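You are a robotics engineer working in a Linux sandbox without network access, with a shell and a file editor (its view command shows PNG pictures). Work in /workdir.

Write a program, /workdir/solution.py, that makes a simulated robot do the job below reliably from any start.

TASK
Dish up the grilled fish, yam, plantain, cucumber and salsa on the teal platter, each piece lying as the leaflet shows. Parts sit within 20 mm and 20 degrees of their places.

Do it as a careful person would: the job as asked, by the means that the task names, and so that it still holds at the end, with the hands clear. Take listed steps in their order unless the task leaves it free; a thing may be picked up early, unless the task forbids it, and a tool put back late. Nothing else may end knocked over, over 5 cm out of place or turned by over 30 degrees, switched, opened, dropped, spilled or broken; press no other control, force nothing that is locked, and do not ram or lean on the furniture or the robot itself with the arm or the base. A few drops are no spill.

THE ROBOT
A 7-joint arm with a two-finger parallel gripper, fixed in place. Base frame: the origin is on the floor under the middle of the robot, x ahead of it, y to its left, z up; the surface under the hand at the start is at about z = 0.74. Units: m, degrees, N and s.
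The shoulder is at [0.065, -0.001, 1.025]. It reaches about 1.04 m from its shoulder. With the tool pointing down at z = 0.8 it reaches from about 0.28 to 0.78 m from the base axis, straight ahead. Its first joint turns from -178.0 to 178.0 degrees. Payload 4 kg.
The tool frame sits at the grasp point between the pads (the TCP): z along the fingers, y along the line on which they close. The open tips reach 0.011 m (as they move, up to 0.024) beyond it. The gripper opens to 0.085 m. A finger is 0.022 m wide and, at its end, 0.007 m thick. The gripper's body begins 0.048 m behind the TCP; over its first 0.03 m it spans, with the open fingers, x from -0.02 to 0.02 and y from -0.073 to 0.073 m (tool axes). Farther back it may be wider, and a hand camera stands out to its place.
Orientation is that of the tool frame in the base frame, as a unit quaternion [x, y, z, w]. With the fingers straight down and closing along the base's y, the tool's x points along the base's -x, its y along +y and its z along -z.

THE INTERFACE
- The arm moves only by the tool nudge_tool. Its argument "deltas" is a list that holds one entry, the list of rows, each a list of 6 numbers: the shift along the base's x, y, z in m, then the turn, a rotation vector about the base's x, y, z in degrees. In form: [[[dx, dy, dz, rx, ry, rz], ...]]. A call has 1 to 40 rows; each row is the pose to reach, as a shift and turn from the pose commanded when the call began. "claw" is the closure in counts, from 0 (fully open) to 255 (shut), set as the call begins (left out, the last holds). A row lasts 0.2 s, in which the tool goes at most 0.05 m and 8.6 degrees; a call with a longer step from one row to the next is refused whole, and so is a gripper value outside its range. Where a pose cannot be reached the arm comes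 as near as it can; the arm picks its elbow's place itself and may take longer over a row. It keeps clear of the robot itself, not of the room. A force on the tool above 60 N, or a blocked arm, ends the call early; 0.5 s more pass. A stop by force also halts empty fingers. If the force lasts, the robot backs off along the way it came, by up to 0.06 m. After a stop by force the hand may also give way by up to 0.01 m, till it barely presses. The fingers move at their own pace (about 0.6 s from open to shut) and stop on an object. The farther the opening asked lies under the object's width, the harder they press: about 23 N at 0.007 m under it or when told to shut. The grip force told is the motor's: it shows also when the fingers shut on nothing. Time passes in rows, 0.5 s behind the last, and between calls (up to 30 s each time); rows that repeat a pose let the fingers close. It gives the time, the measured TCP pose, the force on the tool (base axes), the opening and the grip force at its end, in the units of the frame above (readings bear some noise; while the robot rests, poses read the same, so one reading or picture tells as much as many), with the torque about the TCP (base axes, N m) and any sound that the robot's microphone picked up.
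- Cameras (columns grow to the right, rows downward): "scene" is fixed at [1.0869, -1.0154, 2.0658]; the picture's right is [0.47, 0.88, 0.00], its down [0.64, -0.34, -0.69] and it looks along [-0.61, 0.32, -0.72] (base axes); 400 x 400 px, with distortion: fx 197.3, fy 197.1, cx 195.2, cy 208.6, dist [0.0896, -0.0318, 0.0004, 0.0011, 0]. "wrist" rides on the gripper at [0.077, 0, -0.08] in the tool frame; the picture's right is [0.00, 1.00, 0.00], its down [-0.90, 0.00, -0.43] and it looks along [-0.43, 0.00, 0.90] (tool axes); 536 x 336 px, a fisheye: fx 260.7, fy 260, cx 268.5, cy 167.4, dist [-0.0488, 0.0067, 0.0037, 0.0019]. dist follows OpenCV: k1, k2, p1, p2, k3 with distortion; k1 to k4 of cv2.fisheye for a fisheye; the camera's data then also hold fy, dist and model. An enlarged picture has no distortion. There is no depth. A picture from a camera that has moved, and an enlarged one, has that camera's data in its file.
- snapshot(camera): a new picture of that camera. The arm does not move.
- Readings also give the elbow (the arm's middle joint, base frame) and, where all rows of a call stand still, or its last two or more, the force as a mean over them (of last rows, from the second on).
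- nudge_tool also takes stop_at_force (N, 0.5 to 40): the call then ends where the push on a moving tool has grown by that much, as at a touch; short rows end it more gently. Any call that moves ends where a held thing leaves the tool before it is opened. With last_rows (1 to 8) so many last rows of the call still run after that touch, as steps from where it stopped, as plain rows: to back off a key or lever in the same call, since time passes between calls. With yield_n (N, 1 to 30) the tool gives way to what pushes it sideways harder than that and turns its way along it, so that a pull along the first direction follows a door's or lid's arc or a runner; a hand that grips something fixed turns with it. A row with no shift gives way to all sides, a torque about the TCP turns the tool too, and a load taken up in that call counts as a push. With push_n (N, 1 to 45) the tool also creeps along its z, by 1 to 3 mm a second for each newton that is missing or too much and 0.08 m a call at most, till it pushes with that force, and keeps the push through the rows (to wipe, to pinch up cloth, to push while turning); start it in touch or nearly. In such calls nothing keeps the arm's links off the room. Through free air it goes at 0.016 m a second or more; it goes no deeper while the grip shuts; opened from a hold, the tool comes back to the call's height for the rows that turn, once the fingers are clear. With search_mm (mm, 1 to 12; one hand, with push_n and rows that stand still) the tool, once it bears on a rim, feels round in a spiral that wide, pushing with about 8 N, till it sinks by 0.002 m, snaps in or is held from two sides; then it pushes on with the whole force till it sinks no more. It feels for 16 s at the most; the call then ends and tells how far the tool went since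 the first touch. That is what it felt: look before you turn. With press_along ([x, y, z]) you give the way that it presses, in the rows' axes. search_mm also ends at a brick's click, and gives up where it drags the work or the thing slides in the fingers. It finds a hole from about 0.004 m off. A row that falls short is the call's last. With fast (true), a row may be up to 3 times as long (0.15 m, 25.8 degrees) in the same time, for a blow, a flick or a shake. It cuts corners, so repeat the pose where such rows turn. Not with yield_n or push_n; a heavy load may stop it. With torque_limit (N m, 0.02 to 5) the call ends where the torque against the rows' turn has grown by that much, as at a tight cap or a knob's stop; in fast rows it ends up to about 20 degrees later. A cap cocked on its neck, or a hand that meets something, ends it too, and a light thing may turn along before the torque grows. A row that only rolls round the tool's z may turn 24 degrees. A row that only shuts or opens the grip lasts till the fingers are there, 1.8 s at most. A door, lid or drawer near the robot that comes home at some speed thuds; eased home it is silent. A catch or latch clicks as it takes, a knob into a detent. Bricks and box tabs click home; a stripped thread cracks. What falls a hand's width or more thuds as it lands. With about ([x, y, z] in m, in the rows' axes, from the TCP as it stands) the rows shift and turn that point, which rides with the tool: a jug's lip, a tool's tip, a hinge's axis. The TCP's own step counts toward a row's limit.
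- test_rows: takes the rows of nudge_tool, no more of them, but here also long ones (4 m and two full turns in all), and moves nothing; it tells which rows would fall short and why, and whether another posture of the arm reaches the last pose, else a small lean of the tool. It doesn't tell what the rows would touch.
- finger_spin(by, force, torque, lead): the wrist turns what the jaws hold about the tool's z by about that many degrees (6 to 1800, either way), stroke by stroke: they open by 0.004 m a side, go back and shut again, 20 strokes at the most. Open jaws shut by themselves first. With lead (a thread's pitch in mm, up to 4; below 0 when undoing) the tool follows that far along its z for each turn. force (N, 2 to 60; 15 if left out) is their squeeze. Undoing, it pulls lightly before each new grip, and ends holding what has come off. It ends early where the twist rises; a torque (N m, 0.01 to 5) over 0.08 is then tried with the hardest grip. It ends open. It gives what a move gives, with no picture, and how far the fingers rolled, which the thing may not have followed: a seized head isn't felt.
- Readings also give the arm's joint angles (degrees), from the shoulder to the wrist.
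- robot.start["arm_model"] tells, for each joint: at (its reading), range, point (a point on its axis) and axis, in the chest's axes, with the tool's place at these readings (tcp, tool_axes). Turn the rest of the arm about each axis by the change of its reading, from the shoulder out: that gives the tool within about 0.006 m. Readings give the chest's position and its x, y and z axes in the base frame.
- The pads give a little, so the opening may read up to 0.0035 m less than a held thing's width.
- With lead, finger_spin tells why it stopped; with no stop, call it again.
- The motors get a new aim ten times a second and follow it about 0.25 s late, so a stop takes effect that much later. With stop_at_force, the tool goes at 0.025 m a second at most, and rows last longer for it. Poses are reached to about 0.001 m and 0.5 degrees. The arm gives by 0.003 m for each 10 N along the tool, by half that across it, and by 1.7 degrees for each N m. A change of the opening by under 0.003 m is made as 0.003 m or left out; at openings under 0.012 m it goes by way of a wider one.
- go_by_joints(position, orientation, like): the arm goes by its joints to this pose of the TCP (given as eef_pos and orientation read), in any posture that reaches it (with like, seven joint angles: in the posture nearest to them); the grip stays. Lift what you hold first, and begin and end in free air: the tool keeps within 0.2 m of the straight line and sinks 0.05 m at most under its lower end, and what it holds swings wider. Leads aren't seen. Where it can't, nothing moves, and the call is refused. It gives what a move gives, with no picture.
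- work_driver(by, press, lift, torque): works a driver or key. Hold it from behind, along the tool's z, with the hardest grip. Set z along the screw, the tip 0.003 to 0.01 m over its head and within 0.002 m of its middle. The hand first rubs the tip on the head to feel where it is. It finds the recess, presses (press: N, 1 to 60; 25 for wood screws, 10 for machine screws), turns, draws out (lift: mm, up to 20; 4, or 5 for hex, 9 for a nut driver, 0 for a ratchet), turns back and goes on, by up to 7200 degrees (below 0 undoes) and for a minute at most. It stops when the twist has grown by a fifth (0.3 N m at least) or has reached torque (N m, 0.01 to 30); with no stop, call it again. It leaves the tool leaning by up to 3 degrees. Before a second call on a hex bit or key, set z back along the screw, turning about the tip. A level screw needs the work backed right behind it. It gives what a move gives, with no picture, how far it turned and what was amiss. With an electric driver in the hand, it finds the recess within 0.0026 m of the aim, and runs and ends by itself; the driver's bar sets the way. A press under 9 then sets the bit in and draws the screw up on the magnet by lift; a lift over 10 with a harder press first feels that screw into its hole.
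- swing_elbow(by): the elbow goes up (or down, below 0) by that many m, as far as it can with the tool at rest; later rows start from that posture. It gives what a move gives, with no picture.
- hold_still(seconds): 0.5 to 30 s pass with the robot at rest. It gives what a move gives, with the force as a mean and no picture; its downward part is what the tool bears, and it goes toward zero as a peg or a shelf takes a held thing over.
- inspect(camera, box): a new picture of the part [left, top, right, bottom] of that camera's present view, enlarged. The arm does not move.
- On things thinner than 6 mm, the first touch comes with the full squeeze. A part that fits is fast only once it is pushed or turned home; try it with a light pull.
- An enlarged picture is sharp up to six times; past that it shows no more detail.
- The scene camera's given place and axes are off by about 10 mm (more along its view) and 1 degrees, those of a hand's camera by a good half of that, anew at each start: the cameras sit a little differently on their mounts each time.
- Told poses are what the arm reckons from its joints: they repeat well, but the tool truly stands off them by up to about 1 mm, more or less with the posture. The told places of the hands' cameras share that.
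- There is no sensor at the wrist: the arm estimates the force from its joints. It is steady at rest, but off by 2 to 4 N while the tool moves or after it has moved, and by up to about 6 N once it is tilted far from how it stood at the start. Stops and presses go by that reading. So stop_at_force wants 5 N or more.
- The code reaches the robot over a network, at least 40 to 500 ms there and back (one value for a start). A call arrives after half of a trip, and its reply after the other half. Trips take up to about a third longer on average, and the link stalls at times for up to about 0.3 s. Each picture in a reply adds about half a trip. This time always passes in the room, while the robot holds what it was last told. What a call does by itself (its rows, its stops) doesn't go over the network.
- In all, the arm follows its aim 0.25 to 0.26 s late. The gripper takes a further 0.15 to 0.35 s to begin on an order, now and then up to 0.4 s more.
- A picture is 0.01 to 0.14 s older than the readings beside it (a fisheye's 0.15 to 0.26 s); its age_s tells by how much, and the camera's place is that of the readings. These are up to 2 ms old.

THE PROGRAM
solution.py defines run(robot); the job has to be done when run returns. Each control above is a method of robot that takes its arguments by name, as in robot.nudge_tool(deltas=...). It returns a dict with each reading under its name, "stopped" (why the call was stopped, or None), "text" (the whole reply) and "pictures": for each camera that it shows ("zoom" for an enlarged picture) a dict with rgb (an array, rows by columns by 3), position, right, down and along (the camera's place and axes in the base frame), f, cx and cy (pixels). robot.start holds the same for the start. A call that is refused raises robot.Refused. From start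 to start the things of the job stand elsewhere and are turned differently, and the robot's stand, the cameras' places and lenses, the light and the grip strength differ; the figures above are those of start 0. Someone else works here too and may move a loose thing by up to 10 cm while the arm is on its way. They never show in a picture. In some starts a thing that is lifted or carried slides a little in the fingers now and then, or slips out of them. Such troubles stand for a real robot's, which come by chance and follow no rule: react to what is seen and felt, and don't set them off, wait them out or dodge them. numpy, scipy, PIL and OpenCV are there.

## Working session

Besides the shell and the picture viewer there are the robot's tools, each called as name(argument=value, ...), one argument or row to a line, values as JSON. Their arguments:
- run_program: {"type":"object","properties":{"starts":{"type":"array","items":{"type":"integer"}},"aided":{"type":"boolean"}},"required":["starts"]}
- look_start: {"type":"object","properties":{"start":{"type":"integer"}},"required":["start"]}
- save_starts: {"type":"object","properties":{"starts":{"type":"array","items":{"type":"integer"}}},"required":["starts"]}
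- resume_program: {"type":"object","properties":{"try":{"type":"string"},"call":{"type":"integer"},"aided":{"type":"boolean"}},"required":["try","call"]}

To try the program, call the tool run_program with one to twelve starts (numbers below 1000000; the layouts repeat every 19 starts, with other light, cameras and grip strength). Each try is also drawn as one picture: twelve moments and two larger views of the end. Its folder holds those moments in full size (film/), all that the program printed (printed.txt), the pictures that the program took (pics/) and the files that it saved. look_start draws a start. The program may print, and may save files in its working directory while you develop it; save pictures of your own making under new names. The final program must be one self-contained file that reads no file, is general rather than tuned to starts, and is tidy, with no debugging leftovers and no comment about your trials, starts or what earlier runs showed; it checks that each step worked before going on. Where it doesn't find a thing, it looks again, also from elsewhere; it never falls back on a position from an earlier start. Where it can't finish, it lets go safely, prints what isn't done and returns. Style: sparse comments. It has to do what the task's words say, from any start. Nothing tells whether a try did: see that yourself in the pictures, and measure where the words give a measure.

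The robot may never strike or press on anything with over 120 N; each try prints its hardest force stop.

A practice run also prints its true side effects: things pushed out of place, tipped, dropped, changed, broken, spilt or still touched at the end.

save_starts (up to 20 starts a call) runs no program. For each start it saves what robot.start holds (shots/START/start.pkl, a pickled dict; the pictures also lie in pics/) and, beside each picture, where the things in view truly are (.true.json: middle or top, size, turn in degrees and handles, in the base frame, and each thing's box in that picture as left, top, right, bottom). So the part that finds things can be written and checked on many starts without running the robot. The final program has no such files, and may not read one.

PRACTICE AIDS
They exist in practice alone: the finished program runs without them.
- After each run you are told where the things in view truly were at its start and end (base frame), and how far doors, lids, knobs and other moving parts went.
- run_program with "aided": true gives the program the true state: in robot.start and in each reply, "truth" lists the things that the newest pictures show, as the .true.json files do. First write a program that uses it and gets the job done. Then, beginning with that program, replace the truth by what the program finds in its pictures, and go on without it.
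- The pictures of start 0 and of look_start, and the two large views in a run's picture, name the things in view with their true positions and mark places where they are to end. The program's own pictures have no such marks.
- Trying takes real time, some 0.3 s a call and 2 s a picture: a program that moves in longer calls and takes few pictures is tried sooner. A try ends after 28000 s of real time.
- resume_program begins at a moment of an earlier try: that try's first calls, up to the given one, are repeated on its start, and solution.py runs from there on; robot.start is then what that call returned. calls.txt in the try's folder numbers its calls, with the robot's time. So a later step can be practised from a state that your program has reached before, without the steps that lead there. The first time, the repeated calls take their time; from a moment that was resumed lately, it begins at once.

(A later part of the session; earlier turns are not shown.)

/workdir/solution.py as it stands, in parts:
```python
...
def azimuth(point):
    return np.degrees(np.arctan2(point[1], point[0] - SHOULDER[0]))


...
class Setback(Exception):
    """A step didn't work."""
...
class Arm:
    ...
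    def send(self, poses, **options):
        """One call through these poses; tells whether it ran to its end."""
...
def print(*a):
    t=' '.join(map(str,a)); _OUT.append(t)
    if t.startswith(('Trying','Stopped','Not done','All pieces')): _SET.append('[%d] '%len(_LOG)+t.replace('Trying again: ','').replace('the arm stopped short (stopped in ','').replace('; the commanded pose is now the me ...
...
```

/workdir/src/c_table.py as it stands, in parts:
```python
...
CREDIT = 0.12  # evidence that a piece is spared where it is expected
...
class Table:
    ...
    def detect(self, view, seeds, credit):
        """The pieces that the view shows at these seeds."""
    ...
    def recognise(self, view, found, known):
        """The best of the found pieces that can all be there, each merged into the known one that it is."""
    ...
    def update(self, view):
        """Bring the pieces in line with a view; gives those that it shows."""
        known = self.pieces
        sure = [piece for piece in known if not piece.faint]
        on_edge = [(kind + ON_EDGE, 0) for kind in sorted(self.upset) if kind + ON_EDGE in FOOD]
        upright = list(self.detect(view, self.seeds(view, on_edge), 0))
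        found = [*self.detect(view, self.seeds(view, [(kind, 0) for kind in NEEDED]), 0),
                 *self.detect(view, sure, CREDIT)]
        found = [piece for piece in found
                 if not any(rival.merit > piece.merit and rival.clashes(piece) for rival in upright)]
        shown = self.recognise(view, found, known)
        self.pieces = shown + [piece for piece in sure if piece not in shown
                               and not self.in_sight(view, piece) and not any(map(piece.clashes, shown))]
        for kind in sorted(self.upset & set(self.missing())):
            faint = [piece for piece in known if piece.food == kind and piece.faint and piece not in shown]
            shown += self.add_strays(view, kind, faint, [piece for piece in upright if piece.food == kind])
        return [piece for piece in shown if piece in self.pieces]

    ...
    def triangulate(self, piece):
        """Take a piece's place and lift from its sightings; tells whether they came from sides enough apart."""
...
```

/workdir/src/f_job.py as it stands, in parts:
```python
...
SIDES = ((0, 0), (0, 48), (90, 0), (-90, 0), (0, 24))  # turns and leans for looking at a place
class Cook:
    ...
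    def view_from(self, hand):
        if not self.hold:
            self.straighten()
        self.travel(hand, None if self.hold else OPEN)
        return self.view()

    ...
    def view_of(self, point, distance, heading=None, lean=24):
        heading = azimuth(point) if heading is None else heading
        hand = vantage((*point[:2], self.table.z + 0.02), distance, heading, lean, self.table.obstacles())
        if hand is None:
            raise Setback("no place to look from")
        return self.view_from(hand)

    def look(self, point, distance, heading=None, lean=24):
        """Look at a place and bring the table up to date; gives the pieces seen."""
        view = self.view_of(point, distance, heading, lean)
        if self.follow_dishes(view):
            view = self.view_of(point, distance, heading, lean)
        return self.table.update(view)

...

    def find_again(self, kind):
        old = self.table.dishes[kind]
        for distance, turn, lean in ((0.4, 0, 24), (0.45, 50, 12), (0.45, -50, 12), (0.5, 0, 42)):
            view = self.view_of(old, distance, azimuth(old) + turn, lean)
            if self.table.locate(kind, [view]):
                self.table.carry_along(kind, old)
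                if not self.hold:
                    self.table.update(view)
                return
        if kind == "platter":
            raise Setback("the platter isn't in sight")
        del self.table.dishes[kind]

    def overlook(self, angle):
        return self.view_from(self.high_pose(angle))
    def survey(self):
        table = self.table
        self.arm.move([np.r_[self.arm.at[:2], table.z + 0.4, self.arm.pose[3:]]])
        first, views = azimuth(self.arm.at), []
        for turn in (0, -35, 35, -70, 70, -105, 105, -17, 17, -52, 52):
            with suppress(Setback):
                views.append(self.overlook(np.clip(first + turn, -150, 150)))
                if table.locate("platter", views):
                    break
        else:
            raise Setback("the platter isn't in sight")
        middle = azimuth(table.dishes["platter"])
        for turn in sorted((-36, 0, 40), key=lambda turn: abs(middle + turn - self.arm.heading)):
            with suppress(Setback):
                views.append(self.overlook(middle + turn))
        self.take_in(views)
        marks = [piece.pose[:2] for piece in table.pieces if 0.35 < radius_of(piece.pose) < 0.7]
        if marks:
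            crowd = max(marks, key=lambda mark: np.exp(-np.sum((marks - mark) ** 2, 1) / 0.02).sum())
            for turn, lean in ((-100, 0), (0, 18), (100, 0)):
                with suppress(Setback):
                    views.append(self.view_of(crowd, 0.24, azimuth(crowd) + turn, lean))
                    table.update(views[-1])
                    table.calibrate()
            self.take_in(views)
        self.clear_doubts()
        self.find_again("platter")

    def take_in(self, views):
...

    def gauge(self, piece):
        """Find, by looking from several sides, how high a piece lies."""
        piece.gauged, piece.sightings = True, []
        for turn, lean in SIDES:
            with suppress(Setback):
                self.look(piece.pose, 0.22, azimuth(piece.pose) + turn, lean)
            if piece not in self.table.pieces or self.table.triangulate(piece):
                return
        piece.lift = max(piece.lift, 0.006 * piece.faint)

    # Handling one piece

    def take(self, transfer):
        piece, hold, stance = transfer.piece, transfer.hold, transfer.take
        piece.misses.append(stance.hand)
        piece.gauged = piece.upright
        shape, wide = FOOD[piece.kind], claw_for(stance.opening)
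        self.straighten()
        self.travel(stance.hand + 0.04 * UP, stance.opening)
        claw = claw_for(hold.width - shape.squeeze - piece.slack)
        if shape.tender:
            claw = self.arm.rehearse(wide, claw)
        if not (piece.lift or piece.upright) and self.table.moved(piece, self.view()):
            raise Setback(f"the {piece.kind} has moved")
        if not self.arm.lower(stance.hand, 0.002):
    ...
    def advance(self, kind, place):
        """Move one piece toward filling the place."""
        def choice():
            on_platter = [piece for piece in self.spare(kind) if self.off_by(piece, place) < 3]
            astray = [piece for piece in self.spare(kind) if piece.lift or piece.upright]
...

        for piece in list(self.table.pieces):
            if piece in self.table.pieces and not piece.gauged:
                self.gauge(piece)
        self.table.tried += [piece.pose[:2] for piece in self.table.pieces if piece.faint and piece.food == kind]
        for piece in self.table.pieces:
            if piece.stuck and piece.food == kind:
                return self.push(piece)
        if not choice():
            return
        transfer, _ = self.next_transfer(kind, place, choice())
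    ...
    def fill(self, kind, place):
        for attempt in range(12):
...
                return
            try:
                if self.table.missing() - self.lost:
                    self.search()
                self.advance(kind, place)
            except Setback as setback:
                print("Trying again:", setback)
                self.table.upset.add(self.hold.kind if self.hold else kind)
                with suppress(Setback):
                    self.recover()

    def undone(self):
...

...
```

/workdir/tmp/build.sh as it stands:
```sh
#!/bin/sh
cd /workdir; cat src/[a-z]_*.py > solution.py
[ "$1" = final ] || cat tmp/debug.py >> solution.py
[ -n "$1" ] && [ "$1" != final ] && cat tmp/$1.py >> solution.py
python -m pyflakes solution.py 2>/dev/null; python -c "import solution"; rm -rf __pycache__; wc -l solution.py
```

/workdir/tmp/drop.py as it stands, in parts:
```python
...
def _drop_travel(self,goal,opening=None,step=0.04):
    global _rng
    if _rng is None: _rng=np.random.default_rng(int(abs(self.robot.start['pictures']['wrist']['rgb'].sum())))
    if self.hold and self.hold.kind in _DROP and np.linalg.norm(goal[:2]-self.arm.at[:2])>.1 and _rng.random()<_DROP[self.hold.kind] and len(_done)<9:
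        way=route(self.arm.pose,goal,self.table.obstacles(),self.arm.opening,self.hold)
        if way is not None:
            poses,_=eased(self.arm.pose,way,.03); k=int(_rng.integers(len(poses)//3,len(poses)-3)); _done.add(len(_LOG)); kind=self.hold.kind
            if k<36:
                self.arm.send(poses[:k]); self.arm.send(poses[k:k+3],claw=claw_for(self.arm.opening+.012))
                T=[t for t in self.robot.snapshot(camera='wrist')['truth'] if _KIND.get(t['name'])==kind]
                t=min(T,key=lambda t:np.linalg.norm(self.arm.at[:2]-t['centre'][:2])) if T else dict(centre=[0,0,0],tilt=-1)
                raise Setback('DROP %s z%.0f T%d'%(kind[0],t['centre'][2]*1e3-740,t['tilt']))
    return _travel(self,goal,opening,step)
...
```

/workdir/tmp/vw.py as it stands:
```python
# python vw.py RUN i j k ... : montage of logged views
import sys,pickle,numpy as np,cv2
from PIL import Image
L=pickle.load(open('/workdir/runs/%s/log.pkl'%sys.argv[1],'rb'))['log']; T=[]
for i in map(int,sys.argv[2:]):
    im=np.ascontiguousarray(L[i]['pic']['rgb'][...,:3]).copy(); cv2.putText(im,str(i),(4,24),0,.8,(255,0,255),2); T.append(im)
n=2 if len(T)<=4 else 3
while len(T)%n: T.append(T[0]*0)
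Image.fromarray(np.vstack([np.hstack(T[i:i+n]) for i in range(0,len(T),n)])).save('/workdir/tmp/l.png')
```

run_program(
  starts=[21,26,29,31],
  aided=true,
)

```text
start 21: the program ran to its end; ended at 810 s after 332 calls; force stops 0; side effects: none; picture: runs/050_start21/film.png
truly, at the start (base frame, m): teal platter middle [0.523, 0.378, 0.749], turned -47.0 degrees; grilled fish middle [0.789, 0.201, 0.755], turned -45.0 degrees; grilled fish middle [0.733, 0.144, 0.755], turned -45.0 degrees; yam slice middle [0.359, 0.746, 0.749], turned -1.0 degrees; yam slice middle [0.388, 0.608, 0.753], turned -31.0 degrees; yam slice middle [0.247, 0.646, 0.753], turned -45.0 degrees; yam slice middle [0.331, 0.557, 0.753], turned -67.0 degrees; plantain slice middle [0.184, 0.607, 0.752], turned 45.0 degrees; plantain slice middle [0.228, 0.563, 0.752], turned 45.0 degrees; plantain slice middle [0.215, 0.386, 0.748], turned 129.0 degrees; plantain slice middle [0.142, 0.531, 0.752], turned 117.0 degrees; plantain slice middle [0.194, 0.474, 0.752], turned -127.0 degrees; salsa pot middle [0.636, 0.128, 0.765], turned -45.0 degrees; white tray middle [0.253, 0.588, 0.746], turned -45.0 degrees
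truly, at the end (base frame, m): teal platter middle [0.523, 0.379, 0.749], turned -47.0 degrees; grilled fish middle [0.451, 0.396, 0.757], turned -47.0 degrees; grilled fish middle [0.507, 0.45, 0.757], turned -46.0 degrees; yam slice middle [0.615, 0.417, 0.755], turned 13.0 degrees; yam slice middle [0.665, 0.365, 0.755], turned 3.0 degrees; yam slice middle [0.518, 0.521, 0.755], turned -72.0 degrees; yam slice middle [0.567, 0.469, 0.755], turned -174.0 degrees; plantain slice middle [0.453, 0.313, 0.754], turned 6.0 degrees; plantain slice middle [0.413, 0.356, 0.754], turned 6.0 degrees; plantain slice middle [0.534, 0.227, 0.754], turned 6.0 degrees; plantain slice middle [0.494, 0.27, 0.754], turned 4.0 degrees; plantain slice middle [0.373, 0.399, 0.754], turned -176.0 degrees; cucumber slice middle [0.604, 0.358, 0.754], turned -10.0 degrees; cucumber slice middle [0.533, 0.298, 0.754], turned -62.0 degrees; salsa pot middle [0.599, 0.297, 0.767], turned -45.0 degrees
[8] search; [11] DROP f z17 T0; [24] DROP s z25 T0; [29] DROP s z27 T0; [35] DROP c z21 T29; [63] DROP p z8 T0; [67] unwind; [92] All pieces lie on platter as leaflet shows.
cpu 159 takes 19 TRUE f4/1 f8/0 s0 c5 c1 p2/-1 p2/1 p2/1 p2/-1 p2/1 y1 y2 y1 y2

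start 26: the program ran to its end; ended at 1213 s after 453 calls; force stops 0; side effects: none; picture: runs/050_start26/film.png
truly, at the start (base frame, m): teal platter middle [0.526, 0.344, 0.749], turned -42.0 degrees; grilled fish middle [0.825, 0.165, 0.755], turned -45.0 degrees; grilled fish middle [0.768, 0.109, 0.755], turned -45.0 degrees; yam slice middle [0.337, 0.683, 0.753], turned -10.0 degrees; yam slice middle [0.395, 0.595, 0.753], turned -45.0 degrees; yam slice middle [0.283, 0.611, 0.753], turned -45.0 degrees; yam slice middle [0.346, 0.547, 0.753], turned -45.0 degrees; plantain slice middle [0.219, 0.571, 0.752], turned 45.0 degrees; plantain slice middle [0.263, 0.528, 0.752], turned 45.0 degrees; plantain slice middle [0.257, 0.411, 0.752], turned -26.0 degrees; plantain slice middle [0.186, 0.507, 0.752], turned -45.0 degrees; plantain slice middle [0.145, 0.451, 0.748], turned -36.0 degrees; salsa pot middle [0.671, 0.036, 0.765], turned -128.0 degrees; white tray middle [0.289, 0.553, 0.746], turned -45.0 degrees
truly, at the end (base frame, m): teal platter middle [0.526, 0.344, 0.749], turned -42.0 degrees; grilled fish middle [0.454, 0.356, 0.757], turned -42.0 degrees; grilled fish middle [0.505, 0.414, 0.757], turned -42.0 degrees; yam slice middle [0.668, 0.343, 0.755], turned 7.0 degrees; yam slice middle [0.563, 0.438, 0.755], turned -37.0 degrees; yam slice middle [0.511, 0.486, 0.755], turned -67.0 degrees; yam slice middle [0.616, 0.391, 0.755], turned -57.0 degrees; plantain slice middle [0.42, 0.313, 0.754], turned 9.0 degrees; plantain slice middle [0.376, 0.352, 0.754], turned 9.0 degrees; plantain slice middle [0.506, 0.233, 0.754], turned 8.0 degrees; plantain slice middle [0.464, 0.272, 0.754], turned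 -169.0 degrees; plantain slice middle [0.55, 0.193, 0.754], turned 8.0 degrees; cucumber slice middle [0.606, 0.334, 0.754], turned -69.0 degrees; cucumber slice middle [0.543, 0.264, 0.754], turned 148.0 degrees; salsa pot middle [0.608, 0.268, 0.767], turned -129.0 degrees
[10] DROP f z17 T0; [19] fish has moved; [24] row 6: held thing left tool; [29] DROP f z16 T4; [34] DROP f z17 T0; [47] DROP c z14 T0; [68] DROP p z24 T9; [76] DROP p z14 T0; [79] unwind; [85] DROP p z21 T90; [86] push; [118] All pieces lie on platter as leaflet shows.
cpu 264 takes 25 TRUE f5/0 f6/0 s2 c1 c1 p1/-1 p1/-1 p2/1 p2/-2 p2/-2 y4 y3 y3 y2

start 29: the program ran to its end; ended at 474 s after 201 calls; force stops 0; side effects: none; picture: runs/050_start29/film.png
truly, at the start (base frame, m): teal platter middle [0.387, 0.261, 0.749], turned -46.0 degrees; grilled fish middle [0.719, 0.13, 0.755], turned -45.0 degrees; grilled fish middle [0.662, 0.073, 0.755], turned -45.0 degrees; yam slice middle [0.27, 0.6, 0.753], turned 128.0 degrees; yam slice middle [0.172, 0.602, 0.753], turned -76.0 degrees; yam slice middle [0.155, 0.726, 0.749], turned -91.0 degrees; plantain slice middle [0.113, 0.536, 0.752], turned 45.0 degrees; plantain slice middle [0.158, 0.505, 0.752], turned 136.0 degrees; plantain slice middle [0.078, 0.45, 0.752], turned 59.0 degrees; plantain slice middle [0.092, 0.361, 0.748], turned 135.0 degrees; plantain slice middle [0.206, 0.412, 0.752], turned 60.0 degrees; salsa pot middle [0.552, 0.061, 0.765], turned -24.0 degrees; white tray middle [0.183, 0.518, 0.746], turned -45.0 degrees
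truly, at the end (base frame, m): teal platter middle [0.387, 0.261, 0.749], turned -46.0 degrees; grilled fish middle [0.316, 0.278, 0.757], turned -46.0 degrees; grilled fish middle [0.371, 0.331, 0.757], turned -46.0 degrees; yam slice middle [0.27, 0.6, 0.753], turned 128.0 degrees; yam slice middle [0.378, 0.628, 0.749], turned -161.0 degrees; yam slice middle [0.172, 0.602, 0.753], turned -76.0 degrees; yam slice middle [0.155, 0.726, 0.749], turned -91.0 degrees; plantain slice middle [0.113, 0.536, 0.752], turned 45.0 degrees; plantain slice middle [0.158, 0.505, 0.752], turned 136.0 degrees; plantain slice middle [0.101, 0.43, 0.752], turned 76.0 degrees; plantain slice middle [0.092, 0.361, 0.748], turned 135.0 degrees; plantain slice middle [0.206, 0.412, 0.752], turned 60.0 degrees; cucumber slice middle [0.399, 0.181, 0.754], turned -139.0 degrees; salsa pot middle [0.466, 0.18, 0.767], turned -20.0 degrees; white tray middle [0.183, 0.518, 0.746], turned -45.0 degrees
[11] DROP f z17 T0; [14] unwind; [20] fish has moved; [29] DROP s z25 T0; [34] DROP s z25 T0; [51] Stopped: row 1 steps farther than a row can; nothing moved; [53] Not done: 5 x plantain, 4 x yam not in place
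cpu 95 takes 10 TRUE f4/0 f6/0 s2 c3 c0 p135/54 p188/54 p244/54 p301/54 p359/54 y226 y282 y343 y408

start 31: the program ran to its end; ended at 1689 s after 550 calls; force stops 0; side effects: none; picture: runs/050_start31/film.png
truly, at the start (base frame, m): teal platter middle [0.457, 0.273, 0.749], turned -44.0 degrees; grilled fish middle [0.754, 0.095, 0.755], turned -45.0 degrees; grilled fish middle [0.697, 0.038, 0.755], turned -45.0 degrees; yam slice middle [0.26, 0.588, 0.753], turned -45.0 degrees; yam slice middle [0.346, 0.528, 0.753], turned 88.0 degrees; yam slice middle [0.138, 0.634, 0.749], turned -41.0 degrees; yam slice middle [0.276, 0.477, 0.753], turned -45.0 degrees; plantain slice middle [0.148, 0.501, 0.752], turned 45.0 degrees; plantain slice middle [0.192, 0.457, 0.752], turned 45.0 degrees; plantain slice middle [0.252, 0.418, 0.752], turned -25.0 degrees; plantain slice middle [0.115, 0.436, 0.752], turned -45.0 degrees; plantain slice middle [0.172, 0.38, 0.752], turned -45.0 degrees; cucumber slice middle [0.638, -0.093, 0.752], turned -45.0 degrees; salsa pot middle [0.561, -0.024, 0.765], turned -59.0 degrees; white tray middle [0.218, 0.482, 0.746], turned -45.0 degrees; fish platter leaflet middle [0.711, 0.432, 0.873], turned -36.0 degrees
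truly, at the end (base frame, m): teal platter middle [0.457, 0.273, 0.749], turned -44.0 degrees; grilled fish middle [0.385, 0.288, 0.757], turned -44.0 degrees; grilled fish middle [0.437, 0.342, 0.757], turned -45.0 degrees; yam slice middle [0.446, 0.415, 0.755], turned -65.0 degrees; yam slice middle [0.598, 0.268, 0.755], turned 94.0 degrees; yam slice middle [0.547, 0.316, 0.755], turned -65.0 degrees; yam slice middle [0.496, 0.366, 0.755], turned -49.0 degrees; plantain slice middle [0.358, 0.249, 0.754], turned 0.0 degrees; plantain slice middle [0.306, 0.287, 0.754], turned 8.0 degrees; plantain slice middle [0.39, 0.204, 0.754], turned 8.0 degrees; plantain slice middle [0.433, 0.166, 0.754], turned -169.0 degrees; plantain slice middle [0.475, 0.123, 0.754], turned 8.0 degrees; cucumber slice middle [0.536, 0.262, 0.754], turned -123.0 degrees; cucumber slice middle [0.471, 0.193, 0.754], turned -48.0 degrees; salsa pot middle [0.536, 0.196, 0.767], turned -63.0 degrees; fish platter leaflet middle [0.711, 0.432, 0.873], turned -36.0 degrees
[11] DROP f z20 T9; [15] unwind; [28] cucumber has moved; [41] DROP p z14 T0; [50] DROP p z12 T0; [59] DROP p z20 T31; [63] DROP p z26 T25; [66] push; [67] plantain on edge isn't where it was; [70] push; [71] plantain on edge isn't where it was; [75] fingers missed plantain; [84] DROP p z21 T90; [86] push; [88] push; [90] push; [95] push; [96] plantain on edge isn't where it was; [100] row 3: held thing left tool; [105] plantain slipped out; [106] search; [115] DROP p z14 T0; [116] unwind; [119] unwind; [124] DROP y z20 T21; [128] DROP y z26 T11; [153] All pieces lie on platter as leaflet shows.
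cpu 558 takes 29 TRUE f3/-1 f6/0 s1 c2 c1 p1/0 p9/-8 p2/0 p2/3T180 p2/0 y3 y2 y2 y3
```

```bash
cd /workdir; tail -14 runs/050_start29/dbg.txt | grep -v stroke | cut -c1-220; tail -8 runs/050_start29/calls.txt; r=050_start31; n=$(grep -n "DROP p z26" runs/$r/dbg.txt | head -1 | cut -d: -f1); tail -n +$n runs/$r/dbg.txt | grep -v "stroke\|dish \|elbow" | cut -c1-170 | head -75; python tmp/vw.py 050_start31 63 66 76 85 89 94
```

```text
 lower True [-0.2187 -0.1644  0.8043] False
 letgo F5.9 w0.0325 [  0.3933   0.1888   0.7766 -55.8006  30.2328]
 view 48 n=14 c1 c1 s2
 view 49 n=14 p3/1 p2/2 p2/2
TAKE t=455 plantain [ 0.0786  0.4479 61.1018] cost 1.6 hold [0. 0. 0.] 0 0.0 hand [ 0.0786  0.4479  0.771  61.1018  0.    ] open 0.0490
 hover 50 plantain False e0.74 sh1.00 d1.3 err 2/2 1/2
 lower True [-0.4256 -0.2511 -0.5541] False
 held w0.0289 F7.9
 SHORT [ 0.0814  0.4452  0.8137 60.0014  0.0992] [ 0.2226  0.2931  0.813  11.3044 -0.0053] [66.4, 40.4, -31.6, 104.0, 29.4, 44.0, -53.5] stopped in row 6: the held thing left the tool; the commanded pose is now the measu
Stopped: row 1 steps farther than a row can; nothing moved
 view 51 n=14 p1/1 p3/1 p1/-1 f2/0 p2/2 f2/0 p2/-2
Not done: 5 x plantain, 4 x yam not in place
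193 462.1 s nudge_tool
194 463.5 s nudge_tool
195 465.1 s nudge_tool
196 466.7 s nudge_tool
197 469.5 s nudge_tool
198 469.6 s snapshot
199 474.3 s nudge_tool
200 474.4 s snapshot
Trying again: DROP p z26 T25
 view 63 n=14 p1/1 c2 f1/1 f1/-0 p1/1 p1/-2 p0/-0
 view 64 n=14 c2 p2/1 p1/-1 f1/1 p1/2 y2 p1/4 p3/0
 tri plantain False 1 lift 0.0 3/0 true lift 10.2 T25
 view 65 n=14 p2/1 p1/3 f1/1 p2/-2 p2/8Em0.04 GONE plantain[  0.3079   0.2354 101.1436]
PUSH plantain on edge [  0.3119   0.2373 109.2347]
 view 66 n=14 c2 p1/1 f1/0 p2/2 p0/-1 y1 p1/3 p1/-3 GONE plantain on edge[  0.3119   0.2373 109.2347]
Trying again: the plantain on edge isn't where it was
 view 67 n=14 c2 p1/1 p1/0 f0/1 s2 p1/-0 y2 p1/3 p1/-3
 view 68 n=14 c2 p2/-0 p1/-1 f1/0 y2 p1/3 p0/1 p3/-0
 tri plantain False 1 lift 0.0 3/-0 true lift 10.2 T25
 view 69 n=14 p2/2 f1/0 p1/4 p2/-1 p2/8Em-0.01 GONE plantain[  0.3086   0.2356 100.5926]
PUSH plantain on edge [  0.3118   0.2371 109.2347]
 view 70 n=14 c2 p0/3 f1/0 p2/1 y1 p0/-1 p1/-1 p1/3 GONE plantain on edge[  0.3118   0.2371 109.2347]
Trying again: the plantain on edge isn't where it was
 view 71 n=14 c2 p1/3 p1/1 f0/1 s2 p1/0 y2 p1/3 p1/-3
 view 72 n=14 c2 p2/-0 p1/-1 f1/0 p0/2 p1/3 y1 p3/1
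 tri plantain False 1 lift 0.0 3/1 true lift 10.2 T25
 view 73 n=14 c1 f0/0 p1/3 p1/3 p1/-3
 tri plantain True 2 lift 4.6 1/-3 true lift 10.2 T25
 view 74 n=14 p2/-1 p1/-1L4 p2/-5 p2/1
TAKE t=702 plantain [  0.3095   0.2385 100.0417] cost 21.8 hold [  0.0046   0.     120.    ] 18 17.1 hand [  0.3137   0.237    0.7872 160.0417  18.    ] open 0.0611
 lower True [0.0543 0.1467 0.0981] False
Trying again: the fingers missed the plantain
 view 75 n=14 p2/-1 f0/0 p2/-5 y1 p1/-0L4 p2/5 y2 p1/3 y1
 view 76 n=14 c2 p2/1 f1/1 p1/0 p1/1 y2 p1/4 p1/-3L4
 tri plantain False 1 lift 4.6 1/-3 true lift 7.2 T32
 view 77 n=14 p2/1 p2/2 f1/0 p2/0 p3/-5L4
 tri plantain True 2 lift 0.0 2/-5 true lift 7.2 T32
 view 78 n=14 p1/-1 p1/2 y2 y2 y1
TAKE t=768 plantain [  0.2515   0.4186 156.6111] cost 4.0 hold [0. 0. 0.] 0 0.0 hand [  0.2515   0.4186   0.7735 -23.3889   0.    ] open 0.0390
 hover 79 plantain False e0.72 sh1.00 d1.1 err 1/2 1/3
 lower True [ 0.0656  0.1681 -0.0307] False
 held w0.0288 F6.7
 lower True [-0.7692 -0.5229  0.3693] True
 letgo F6.6 w0.0288 [0.3898 0.2047 0.7749 8.4895 0.0973]
 view 81 n=14 c1 p1/1 f1/0 f0/-1 p1/-1 p1/-4
 view 82 n=14 p0/1 y1 p1/1
TAKE t=808 plantain [ 0.2162  0.3573 81.7362] cost 11.5 hold [  0.   0. 120.] 0 8.0 hand [  0.2162   0.3573   0.7712 141.7362   0.    ] open 0.0671
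 hover 83 plantain False e0.68 sh1.00 d0.6 err 0/1 1/1
 lower True [0.5933 0.3936 0.0753] False
 held w0.0474 F6.9
Trying again: DROP p z21 T90
 view 84 n=14 c1 c2 p0/1 s2 p4/1 f1/0 p1/1 p4/-10 p1/0Em0.23
 view 85 n=14 c1 c1 p2/3 s2 p1/-1 p0/2 p2/-1Em0.23
PUSH plantain on edge [ 0.407   0.175  21.0013]
 view 86 n=14 c2 p1/1 f1/0 f1/-1 p1/-2 p3/-0 p1/1Em0.23
 lower True [-0.3659 -0.2136 -0.3082] False
 view 87 n=14 c1 c0 s1 f1/0 f1/-1 p1/2 p0/-0Em0.14
PUSH plantain on edge [ 0.3992  0.1854 32.6467]
 view 88 n=14 c1 f1/0 f0/-1 p1/-1 p1/2 p2/0 p0/-1Em0.14
 lower True [-0.2073  0.4944 -0.1412] False
 view 89 n=14 c2 c1 p1/-1 f1/0 f1/-1 s2 p2/-1 p2/-3 p2/-7 p1/-1Em0.20
PUSH plantain on edge [ 0.3819  0.1903 -5.2934]
 view 90 n=14 c2 p1/0 f1/0 f1/-1 p1/2 p3/-1 p1/0Em0.20
 lower True [ 0.3195 -0.0778  0.0588] False
 view 91 n=14 c2 f1/0 f1/-1 p1/2 p1/1 p2/0 p1/-7 p1/-0Em0.22
 view 92 n=14 c2 f1/0 p1/-2 p1/-1 s2 p2/2 p1/1Em0.22 p1/-6Em-0.06 GONE plantain[  0.3131   0.2461 105.5509]
TAKE t=941 plantain on edge [  0.3628   0.2036 145.7653] cost 24.4 hold [-0.0043  0.     90.    ] -18 4.8 hand [  0.3652   0.2071   0.7787  55.7653 -18.    ] open 0.0590
 lower True [-0.0993 -0.0256  0.2097] False
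 held w0.0512 F4.0
 lower True [ 0.2653  0.1384 -0.0132] False
 letgo F4.3 w0.0512 [ 0.5987 -0.0595  0.7748 45.3462 29.7489]
 view 94 n=14 p1/1
PUSH plantain on edge [  0.3132   0.2459 107.1174]
 SHORT [ 0.3178  0.22    0.8759  9.9038 24.9343] [ 0.2667  0.2425  0.8769  4.1605 24.    ] [103.7, 17.9, 58.9, 141.6, 0.0, 8.9, -39.0] None
 view 95 n=14 p1/2 f1/0 p2/-1 y2 p2/1 p1/3 GONE plantain on edge[  0.3132   0.2459 107.1174]
Trying again: the plantain on edge isn't where it was
 view 96 n=14 p1/2 f1/0 f2/-1 y2 p1/3 p2/1 y2 p2/-1 y1
 view 97 n=14 c2 f1/0 p2/-2 p1/-1 p1/-2 y2 p1/3
 tri plantain False 1 lift 0.0 1/3 true lift 5.2 T30
 view 98 n=14 p2/3 p2/0 f1/0 y3 p2/-1 p2/2
 tri plantain True 2 lift 3.6 0/2 true lift 5.2 T30
 view 99 n=14 c1 c3 p1/2 f1/0 p1/-1 p1/1L3 p1/2
TAKE t=1026 plantain [  0.3114   0.2464 119.4491] cost 15.6 hold [0.0103 0.     0.    ] 18 9.8 hand [  0.3064   0.2553   0.7884 -60.5509  18.    ] open 0.0490
```

View /workdir/tmp/l.png

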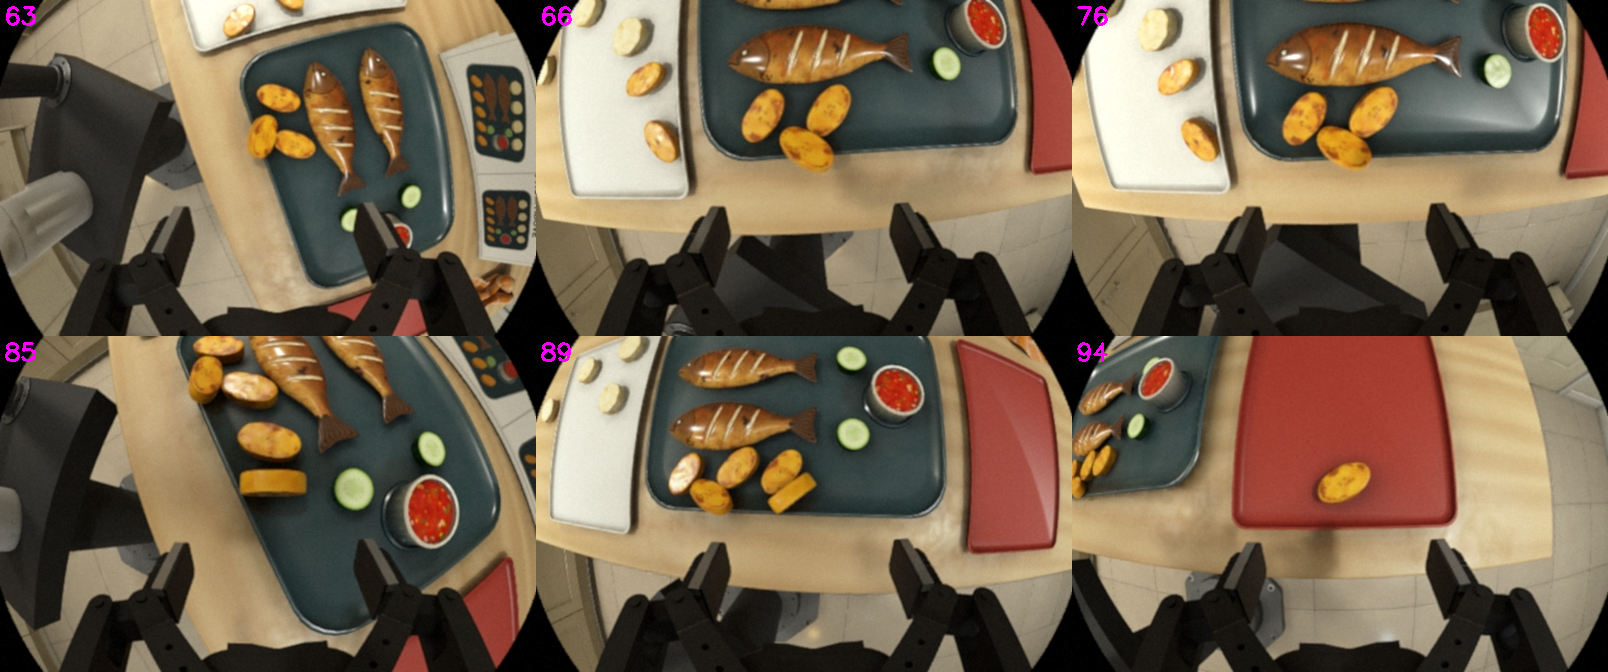

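```bash
cd /workdir; python - <<'E'
p='src/f_job.py'; s=open(p).read()
a=s.index('    def gauge('); b=s.index('    # Handling one piece')
s=s[:a]+'''    def gauge(self, piece):
        """Find, by looking from several sides, how high a piece lies."""
        table = self.table
        piece.gauged, piece.sightings = True, []
        for turn, lean in SIDES:
            with suppress(Setback):
                view = self.view_of(piece.pose, 0.22, azimuth(piece.pose) + turn, lean)
                table.recognise(view, table.detect(view, [piece], CREDIT), [piece])
            if table.triangulate(piece):
                return
        if piece.sightings:
            piece.lift = max(piece.lift, 0.006 * piece.faint)
        else:
            table.pieces.remove(piece)

    def review(self):
        """See the platter and each piece once more."""
        seen = self.find_again("platter")
        for piece in list(self.table.pieces):
            if piece in self.table.pieces and piece not in seen:
                with suppress(Setback):
                    seen += self.look(piece.pose, 0.25)

'''+s[b:]
s=s.replace('''    def find_again(self, kind):
''','''    def find_again(self, kind):
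        """Locate a dish anew; gives the pieces seen with it."""
''')
s=s.replace('''                if not self.hold:
                    self.table.update(view)
                return
''','''                return [] if self.hold else self.table.update(view)
''')
s=s.replace('''        del self.table.dishes[kind]
''','''        del self.table.dishes[kind]
        return []
''')
s=s.replace('''            self.find_again("platter")
            if not self.undone():''','''            self.review()
            if not self.undone():''')
s=s.replace('''            except Setback as setback:
                print("Trying again:", setback)''','''            except (Setback, self.robot.Refused) as setback:
                print("Trying again:", setback)''')
s=s.replace('''            if piece in self.table.pieces and not piece.gauged:''','''            if not piece.gauged:''')
open(p,'w').write(s)
p='src/c_table.py'; s=open(p).read()
s=s.replace("rival.merit > piece.merit and","rival.merit > max(piece.merit, 0.06) and")
open(p,'w').write(s)
p='tmp/drop.py'; s=open(p).read()
s=s.replace("self.arm.send(poses[:k]); self.arm.send(","""
                if not self.arm.send(poses[:k]): raise Setback('real stop')
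                self.arm.send(""".lstrip('\n').lstrip())
open(p,'w').write(s)
E
grep -h "hover.*True" runs/04[89]*/dbg.txt runs/047_start3/dbg.txt runs/05*/dbg.txt; grep -h -B3 -A3 "hover.*True" runs/050_start26/dbg.txt | grep -v stroke | cut -c1-200; tmp/build.sh drop; grep -n "real stop" -A1 solution.py | cut -c1-120
```

```text
 hover 43 plantain True e-0.01 sh1.00 d2.5 err 42/-1 40/-1
 hover 13 fish True e-0.01 sh0.72 d4.0 err 91/0 94/-2
 hover 18 fish True e0.07 sh0.82 d5.3 err 87/-2 92/-3
 hover 19 fish True e0.10 sh0.86 d3.6 err 73/2 76/-1
 hover 27 cucumber True e0.11 sh1.00 d5.2 err 60 64
 hover 18 fish True e0.07 sh0.82 d5.3 err 87/-2 92/-3
Trying again: the fish has moved
 view 19 n=14 c0 c0 s1 f2/-0 GONE fish[  0.8251   0.1638 314.7163]
 view 20 n=14 c1 f2/-0
1646 solution.py
1639:                if not self.arm.send(poses[:k]): raise Setback('real stop')
1640-                self.arm.send(poses[k:k+3],claw=claw_for(self.arm.opening+.012))
```

```bash
cd /workdir; tmp/build.sh final; awk 'length>120{print FILENAME":"FNR": "length}' src/*.py; python - <<'E'
import ast,re
src=open('solution.py').read(); t=ast.parse(src)
names=set()
for n in ast.walk(t):
    if isinstance(n,(ast.FunctionDef,ast.ClassDef)): names.add(n.name)
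for n in t.body:
    if isinstance(n,ast.Assign):
        for x in ast.walk(n.targets[0]):
            if isinstance(x,ast.Name): names.add(x.id)
    if isinstance(n,(ast.Import,ast.ImportFrom)):
        for a in n.names: names.add(a.name)
print([n for n in names if len(re.findall(r'\b'+n+r'\b',src))<2])
E
sed -n '/    # Handling one piece/,$p' src/f_job.py
```

```text
1542 solution.py
src/d_plan.py:291: 121
src/f_job.py:305: 125
['run', 'numpy']
    # Handling one piece

    def take(self, transfer):
        piece, hold, stance = transfer.piece, transfer.hold, transfer.take
        piece.misses.append(stance.hand)
        piece.gauged = piece.upright
        shape, wide = FOOD[piece.kind], claw_for(stance.opening)
        self.straighten()
        self.travel(stance.hand + 0.04 * UP, stance.opening)
        claw = claw_for(hold.width - shape.squeeze - piece.slack)
        if shape.tender:
            claw = self.arm.rehearse(wide, claw)
        if not (piece.lift or piece.upright) and self.table.moved(piece, self.view()):
            raise Setback(f"the {piece.kind} has moved")
        if not self.arm.lower(stance.hand, 0.002):
            raise Setback(f"something lies under the fingers at the {piece.kind}")
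        if not self.arm.grip(claw, 1 if shape.tender else 3):
            piece.slack += 0.001 * shape.tender
            self.arm.stroke(wide)
            if piece.faint:
                self.table.pieces.remove(piece)
            raise Setback(f"the fingers missed the {piece.kind}")
        self.hold = replace(hold.laid(), width=self.arm.opening + 0.001)
        self.taken = piece
        self.table.pieces.remove(piece)

    def stance_to_leave(self, target):
        points = near(self.table.obstacles(), target, 0.09)
        stance = leaving(self.hold, target, self.table.base(target), points, self.arm.heading)
        if stance.hand is None:
            raise Setback(f"no room to put the {self.hold.kind} down")
        return stance

    def leave(self, where):
        """Carry the piece to the pose that where() gives, and put it down there."""
        for _ in range(3):
            self.travel(self.stance_to_leave(where()).hand)
            if not self.table.shifted("platter", self.view(), 0.1):
                break
            self.find_again("platter")
        stance = self.stance_to_leave(where())
        self.travel(stance.hand)
        if not self.arm.gripping:
            raise Setback(f"the {self.hold.kind} slipped out")
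        if not self.arm.lower(stance.hand - 0.001 * UP, 0.008 + self.taken.lift):
            raise Setback(f"something lies under the {self.hold.kind}")
        self.let_go(stance.opening)

    def let_go(self, opening):
        pose, _ = self.hold.under(self.arm.pose)
        self.arm.stroke(claw_for(opening))
        self.table.pieces.append(Piece(self.hold.kind, pose))
        self.hold = None
        self.arm.move([self.arm.pose + 0.045 * UP], 0.025)

    def push(self, piece):
        """Push a piece that can't be taken clear of what it lies on or against."""
        self.look(piece.pose, 0.22)
        if piece not in self.table.pieces:
            raise Setback(f"the {piece.kind} isn't where it was")
        hands = plan_push(self.table, piece)
        piece.misses = piece.misses[-1:]
        if hands is None:
            raise Setback(f"no way to push the {piece.kind}")
        self.straighten()
        self.travel(hands[0] + 0.04 * UP, 0.002)
        if not self.arm.lower(hands[0], 0.004):
            raise Setback(f"something lies under the fingers at the {piece.kind}")
        self.arm.send(np.linspace(*hands, 12), stop_at_force=8)
        self.table.pieces.remove(piece)
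        self.table.upset.add(piece.food)
        self.arm.move([self.arm.pose + 0.045 * UP], 0.025)
        self.look(piece.pose, 0.25)

    def look_below(self, hand, distance):
        self.look(hand, distance, hand[3], np.clip(hand[4], 12, 30))

    def recover(self):
        """After a setback: put down what is held, lift the hand and see how things lie."""
        if self.hold and self.arm.gripping:
            with suppress(Setback):
                self.leave(lambda: self.taken.pose)
        if self.hold and self.arm.gripping:
            self.arm.lower(np.r_[self.arm.at[:2], self.table.z + self.hold.depth, self.arm.pose[3:]], 0.002)
            self.let_go(self.hold.width + 0.008)
        self.hold = None
        self.arm.move([self.arm.pose + max(self.table.z + 0.09 - self.arm.at[2], 0) * UP], 0.025)
        self.look_below(self.arm.pose, 0.3)

    # The recipe

    def off_by(self, piece, place):
        """How far a piece is from a place, as a share of what is allowed."""
        slot, period = self.table.slot(place), FOOD[piece.kind].period
        turn = abs(wrap(piece.pose[2] - slot[2], period)) if period else 0
        return max(np.linalg.norm(piece.pose[:2] - slot[:2]) / 0.02, turn / 20)

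    def lying_at(self, kind, place, share):
        return [piece for piece in self.table.pieces
                if piece.kind == kind and piece.gauged and not piece.lift and self.off_by(piece, place) < share]

    def spare(self, kind):
        placed = [piece for other, place in RECIPE if other == kind for piece in self.lying_at(kind, place, 0.8)]
        return [piece for piece in self.table.pieces if piece.food == kind and piece not in placed]

    def target(self, kind, place, piece=None):
        """The place, shifted a little if a neighbour is too close; None if it is taken up."""
        slot = self.table.slot(place)
        points = near(self.table.obstacles(without=piece), slot, 0.1)
        for shift in sorted(patch(-0.006, 0.006, -0.006, 0.006, 0.002), key=np.linalg.norm):
            if room_at(kind, slot + [*shift, 0], points) > 0.003:
                return slot + [*shift, 0]
        return None

    def next_transfer(self, kind, place, pieces):
        """The best step toward having one of these pieces at the place, and whether it gets it there."""
        table, slot = self.table, self.table.slot(place)
        for piece in pieces:
            if piece.upright:
                return plan_parking(table, piece, None), False
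        best = Transfer(None, slot, np.inf)
        for piece in pieces:
            target = self.target(kind, place, piece)
            if target is not None:
                best = min(best, plan_transfer(table, piece, target, best.cost), key=lambda plan: plan.cost)
        if best.cost < 10:
            return best, True
        if all(self.target(kind, place, piece) is None for piece in pieces):
            blocker = min(table.pieces, key=lambda other: room_at(kind, slot, to_world(other.pose, FOOD[other.kind].outline))
                          + (other in pieces))
            options = [plan_parking(table, blocker, None)]
        else:
            options = [plan_parking(table, piece, slot, best.cost) for piece in ([best.piece] if best.hold else pieces)]
        chosen = min([best, *options], key=lambda plan: plan.cost)
        return chosen, chosen is best

    def advance(self, kind, place):
        """Move one piece toward filling the place."""
        def choice():
            on_platter = [piece for piece in self.spare(kind) if self.off_by(piece, place) < 3]
            astray = [piece for piece in self.spare(kind) if piece.lift or piece.upright]
            return astray or self.lying_at(kind, place, 0.8) or on_platter or self.spare(kind)

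        for piece in list(self.table.pieces):
            if not piece.gauged:
                self.gauge(piece)
        self.table.tried += [piece.pose[:2] for piece in self.table.pieces if piece.faint and piece.food == kind]
        for piece in self.table.pieces:
            if piece.stuck and piece.food == kind:
                return self.push(piece)
        if not choice():
            return
        transfer, _ = self.next_transfer(kind, place, choice())
        if transfer.hold is None:
            return self.push(choice()[0])
        piece = transfer.piece
        seen = self.look(piece.pose, 0.19, transfer.take.hand[3], np.clip(transfer.hold.lean, 0, 30))
        if piece not in (self.table.pieces if piece.merit < 0 else seen):
            raise Setback(f"the {piece.kind} isn't where it was")
        if self.lying_at(kind, place, 0.35):
            return
        transfer, final = self.next_transfer(kind, place, [piece] if piece in choice() else choice())
        if transfer.hold is None:
            return self.push(piece)
        if transfer.piece is not piece:
            return
        self.take(transfer)
        if final:
            offset = to_local(self.table.dishes["platter"], transfer.target[:2])
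            self.leave(lambda: self.table.slot((*offset, place[2])))
        else:
            self.leave(lambda: transfer.target)
        self.look_below(self.arm.pose, 0.22)

    def fill(self, kind, place):
        for attempt in range(12):
            if self.lying_at(kind, place, 0.4 if attempt < 5 else 0.6):
                return
            try:
                if self.table.missing() - self.lost:
                    self.search()
                self.advance(kind, place)
            except (Setback, self.robot.Refused) as setback:
                print("Trying again:", setback)
                self.table.upset.add(self.hold.kind if self.hold else kind)
                with suppress(Setback):
                    self.recover()

    def undone(self):
        return [(kind, place) for kind, place in RECIPE if not self.lying_at(kind, place, 0.6)]

    def dish_up(self):
        for _ in range(3):
            for kind, place in self.undone():
                self.fill(kind, place)
            self.review()
            if not self.undone():
                return
            self.lost.clear()

    def withdraw(self):
        if self.hold:
            self.recover()
        self.overlook(azimuth(self.arm.at))


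def run(robot):
    cook = Cook(robot)
    try:
        cook.survey()
        cook.dish_up()
    except (Setback, robot.Refused) as trouble:
        print("Stopped:", trouble)
    with suppress(Setback, robot.Refused):
        cook.withdraw()
    missing = Counter(kind for kind, _ in (cook.undone() if "platter" in cook.table.dishes else RECIPE))
    if missing:
        print("Not done:", ", ".join(f"{count} x {kind}" for kind, count in missing.items()), "not in place")
    else:
        print("All pieces lie on the platter as the leaflet shows.")
```

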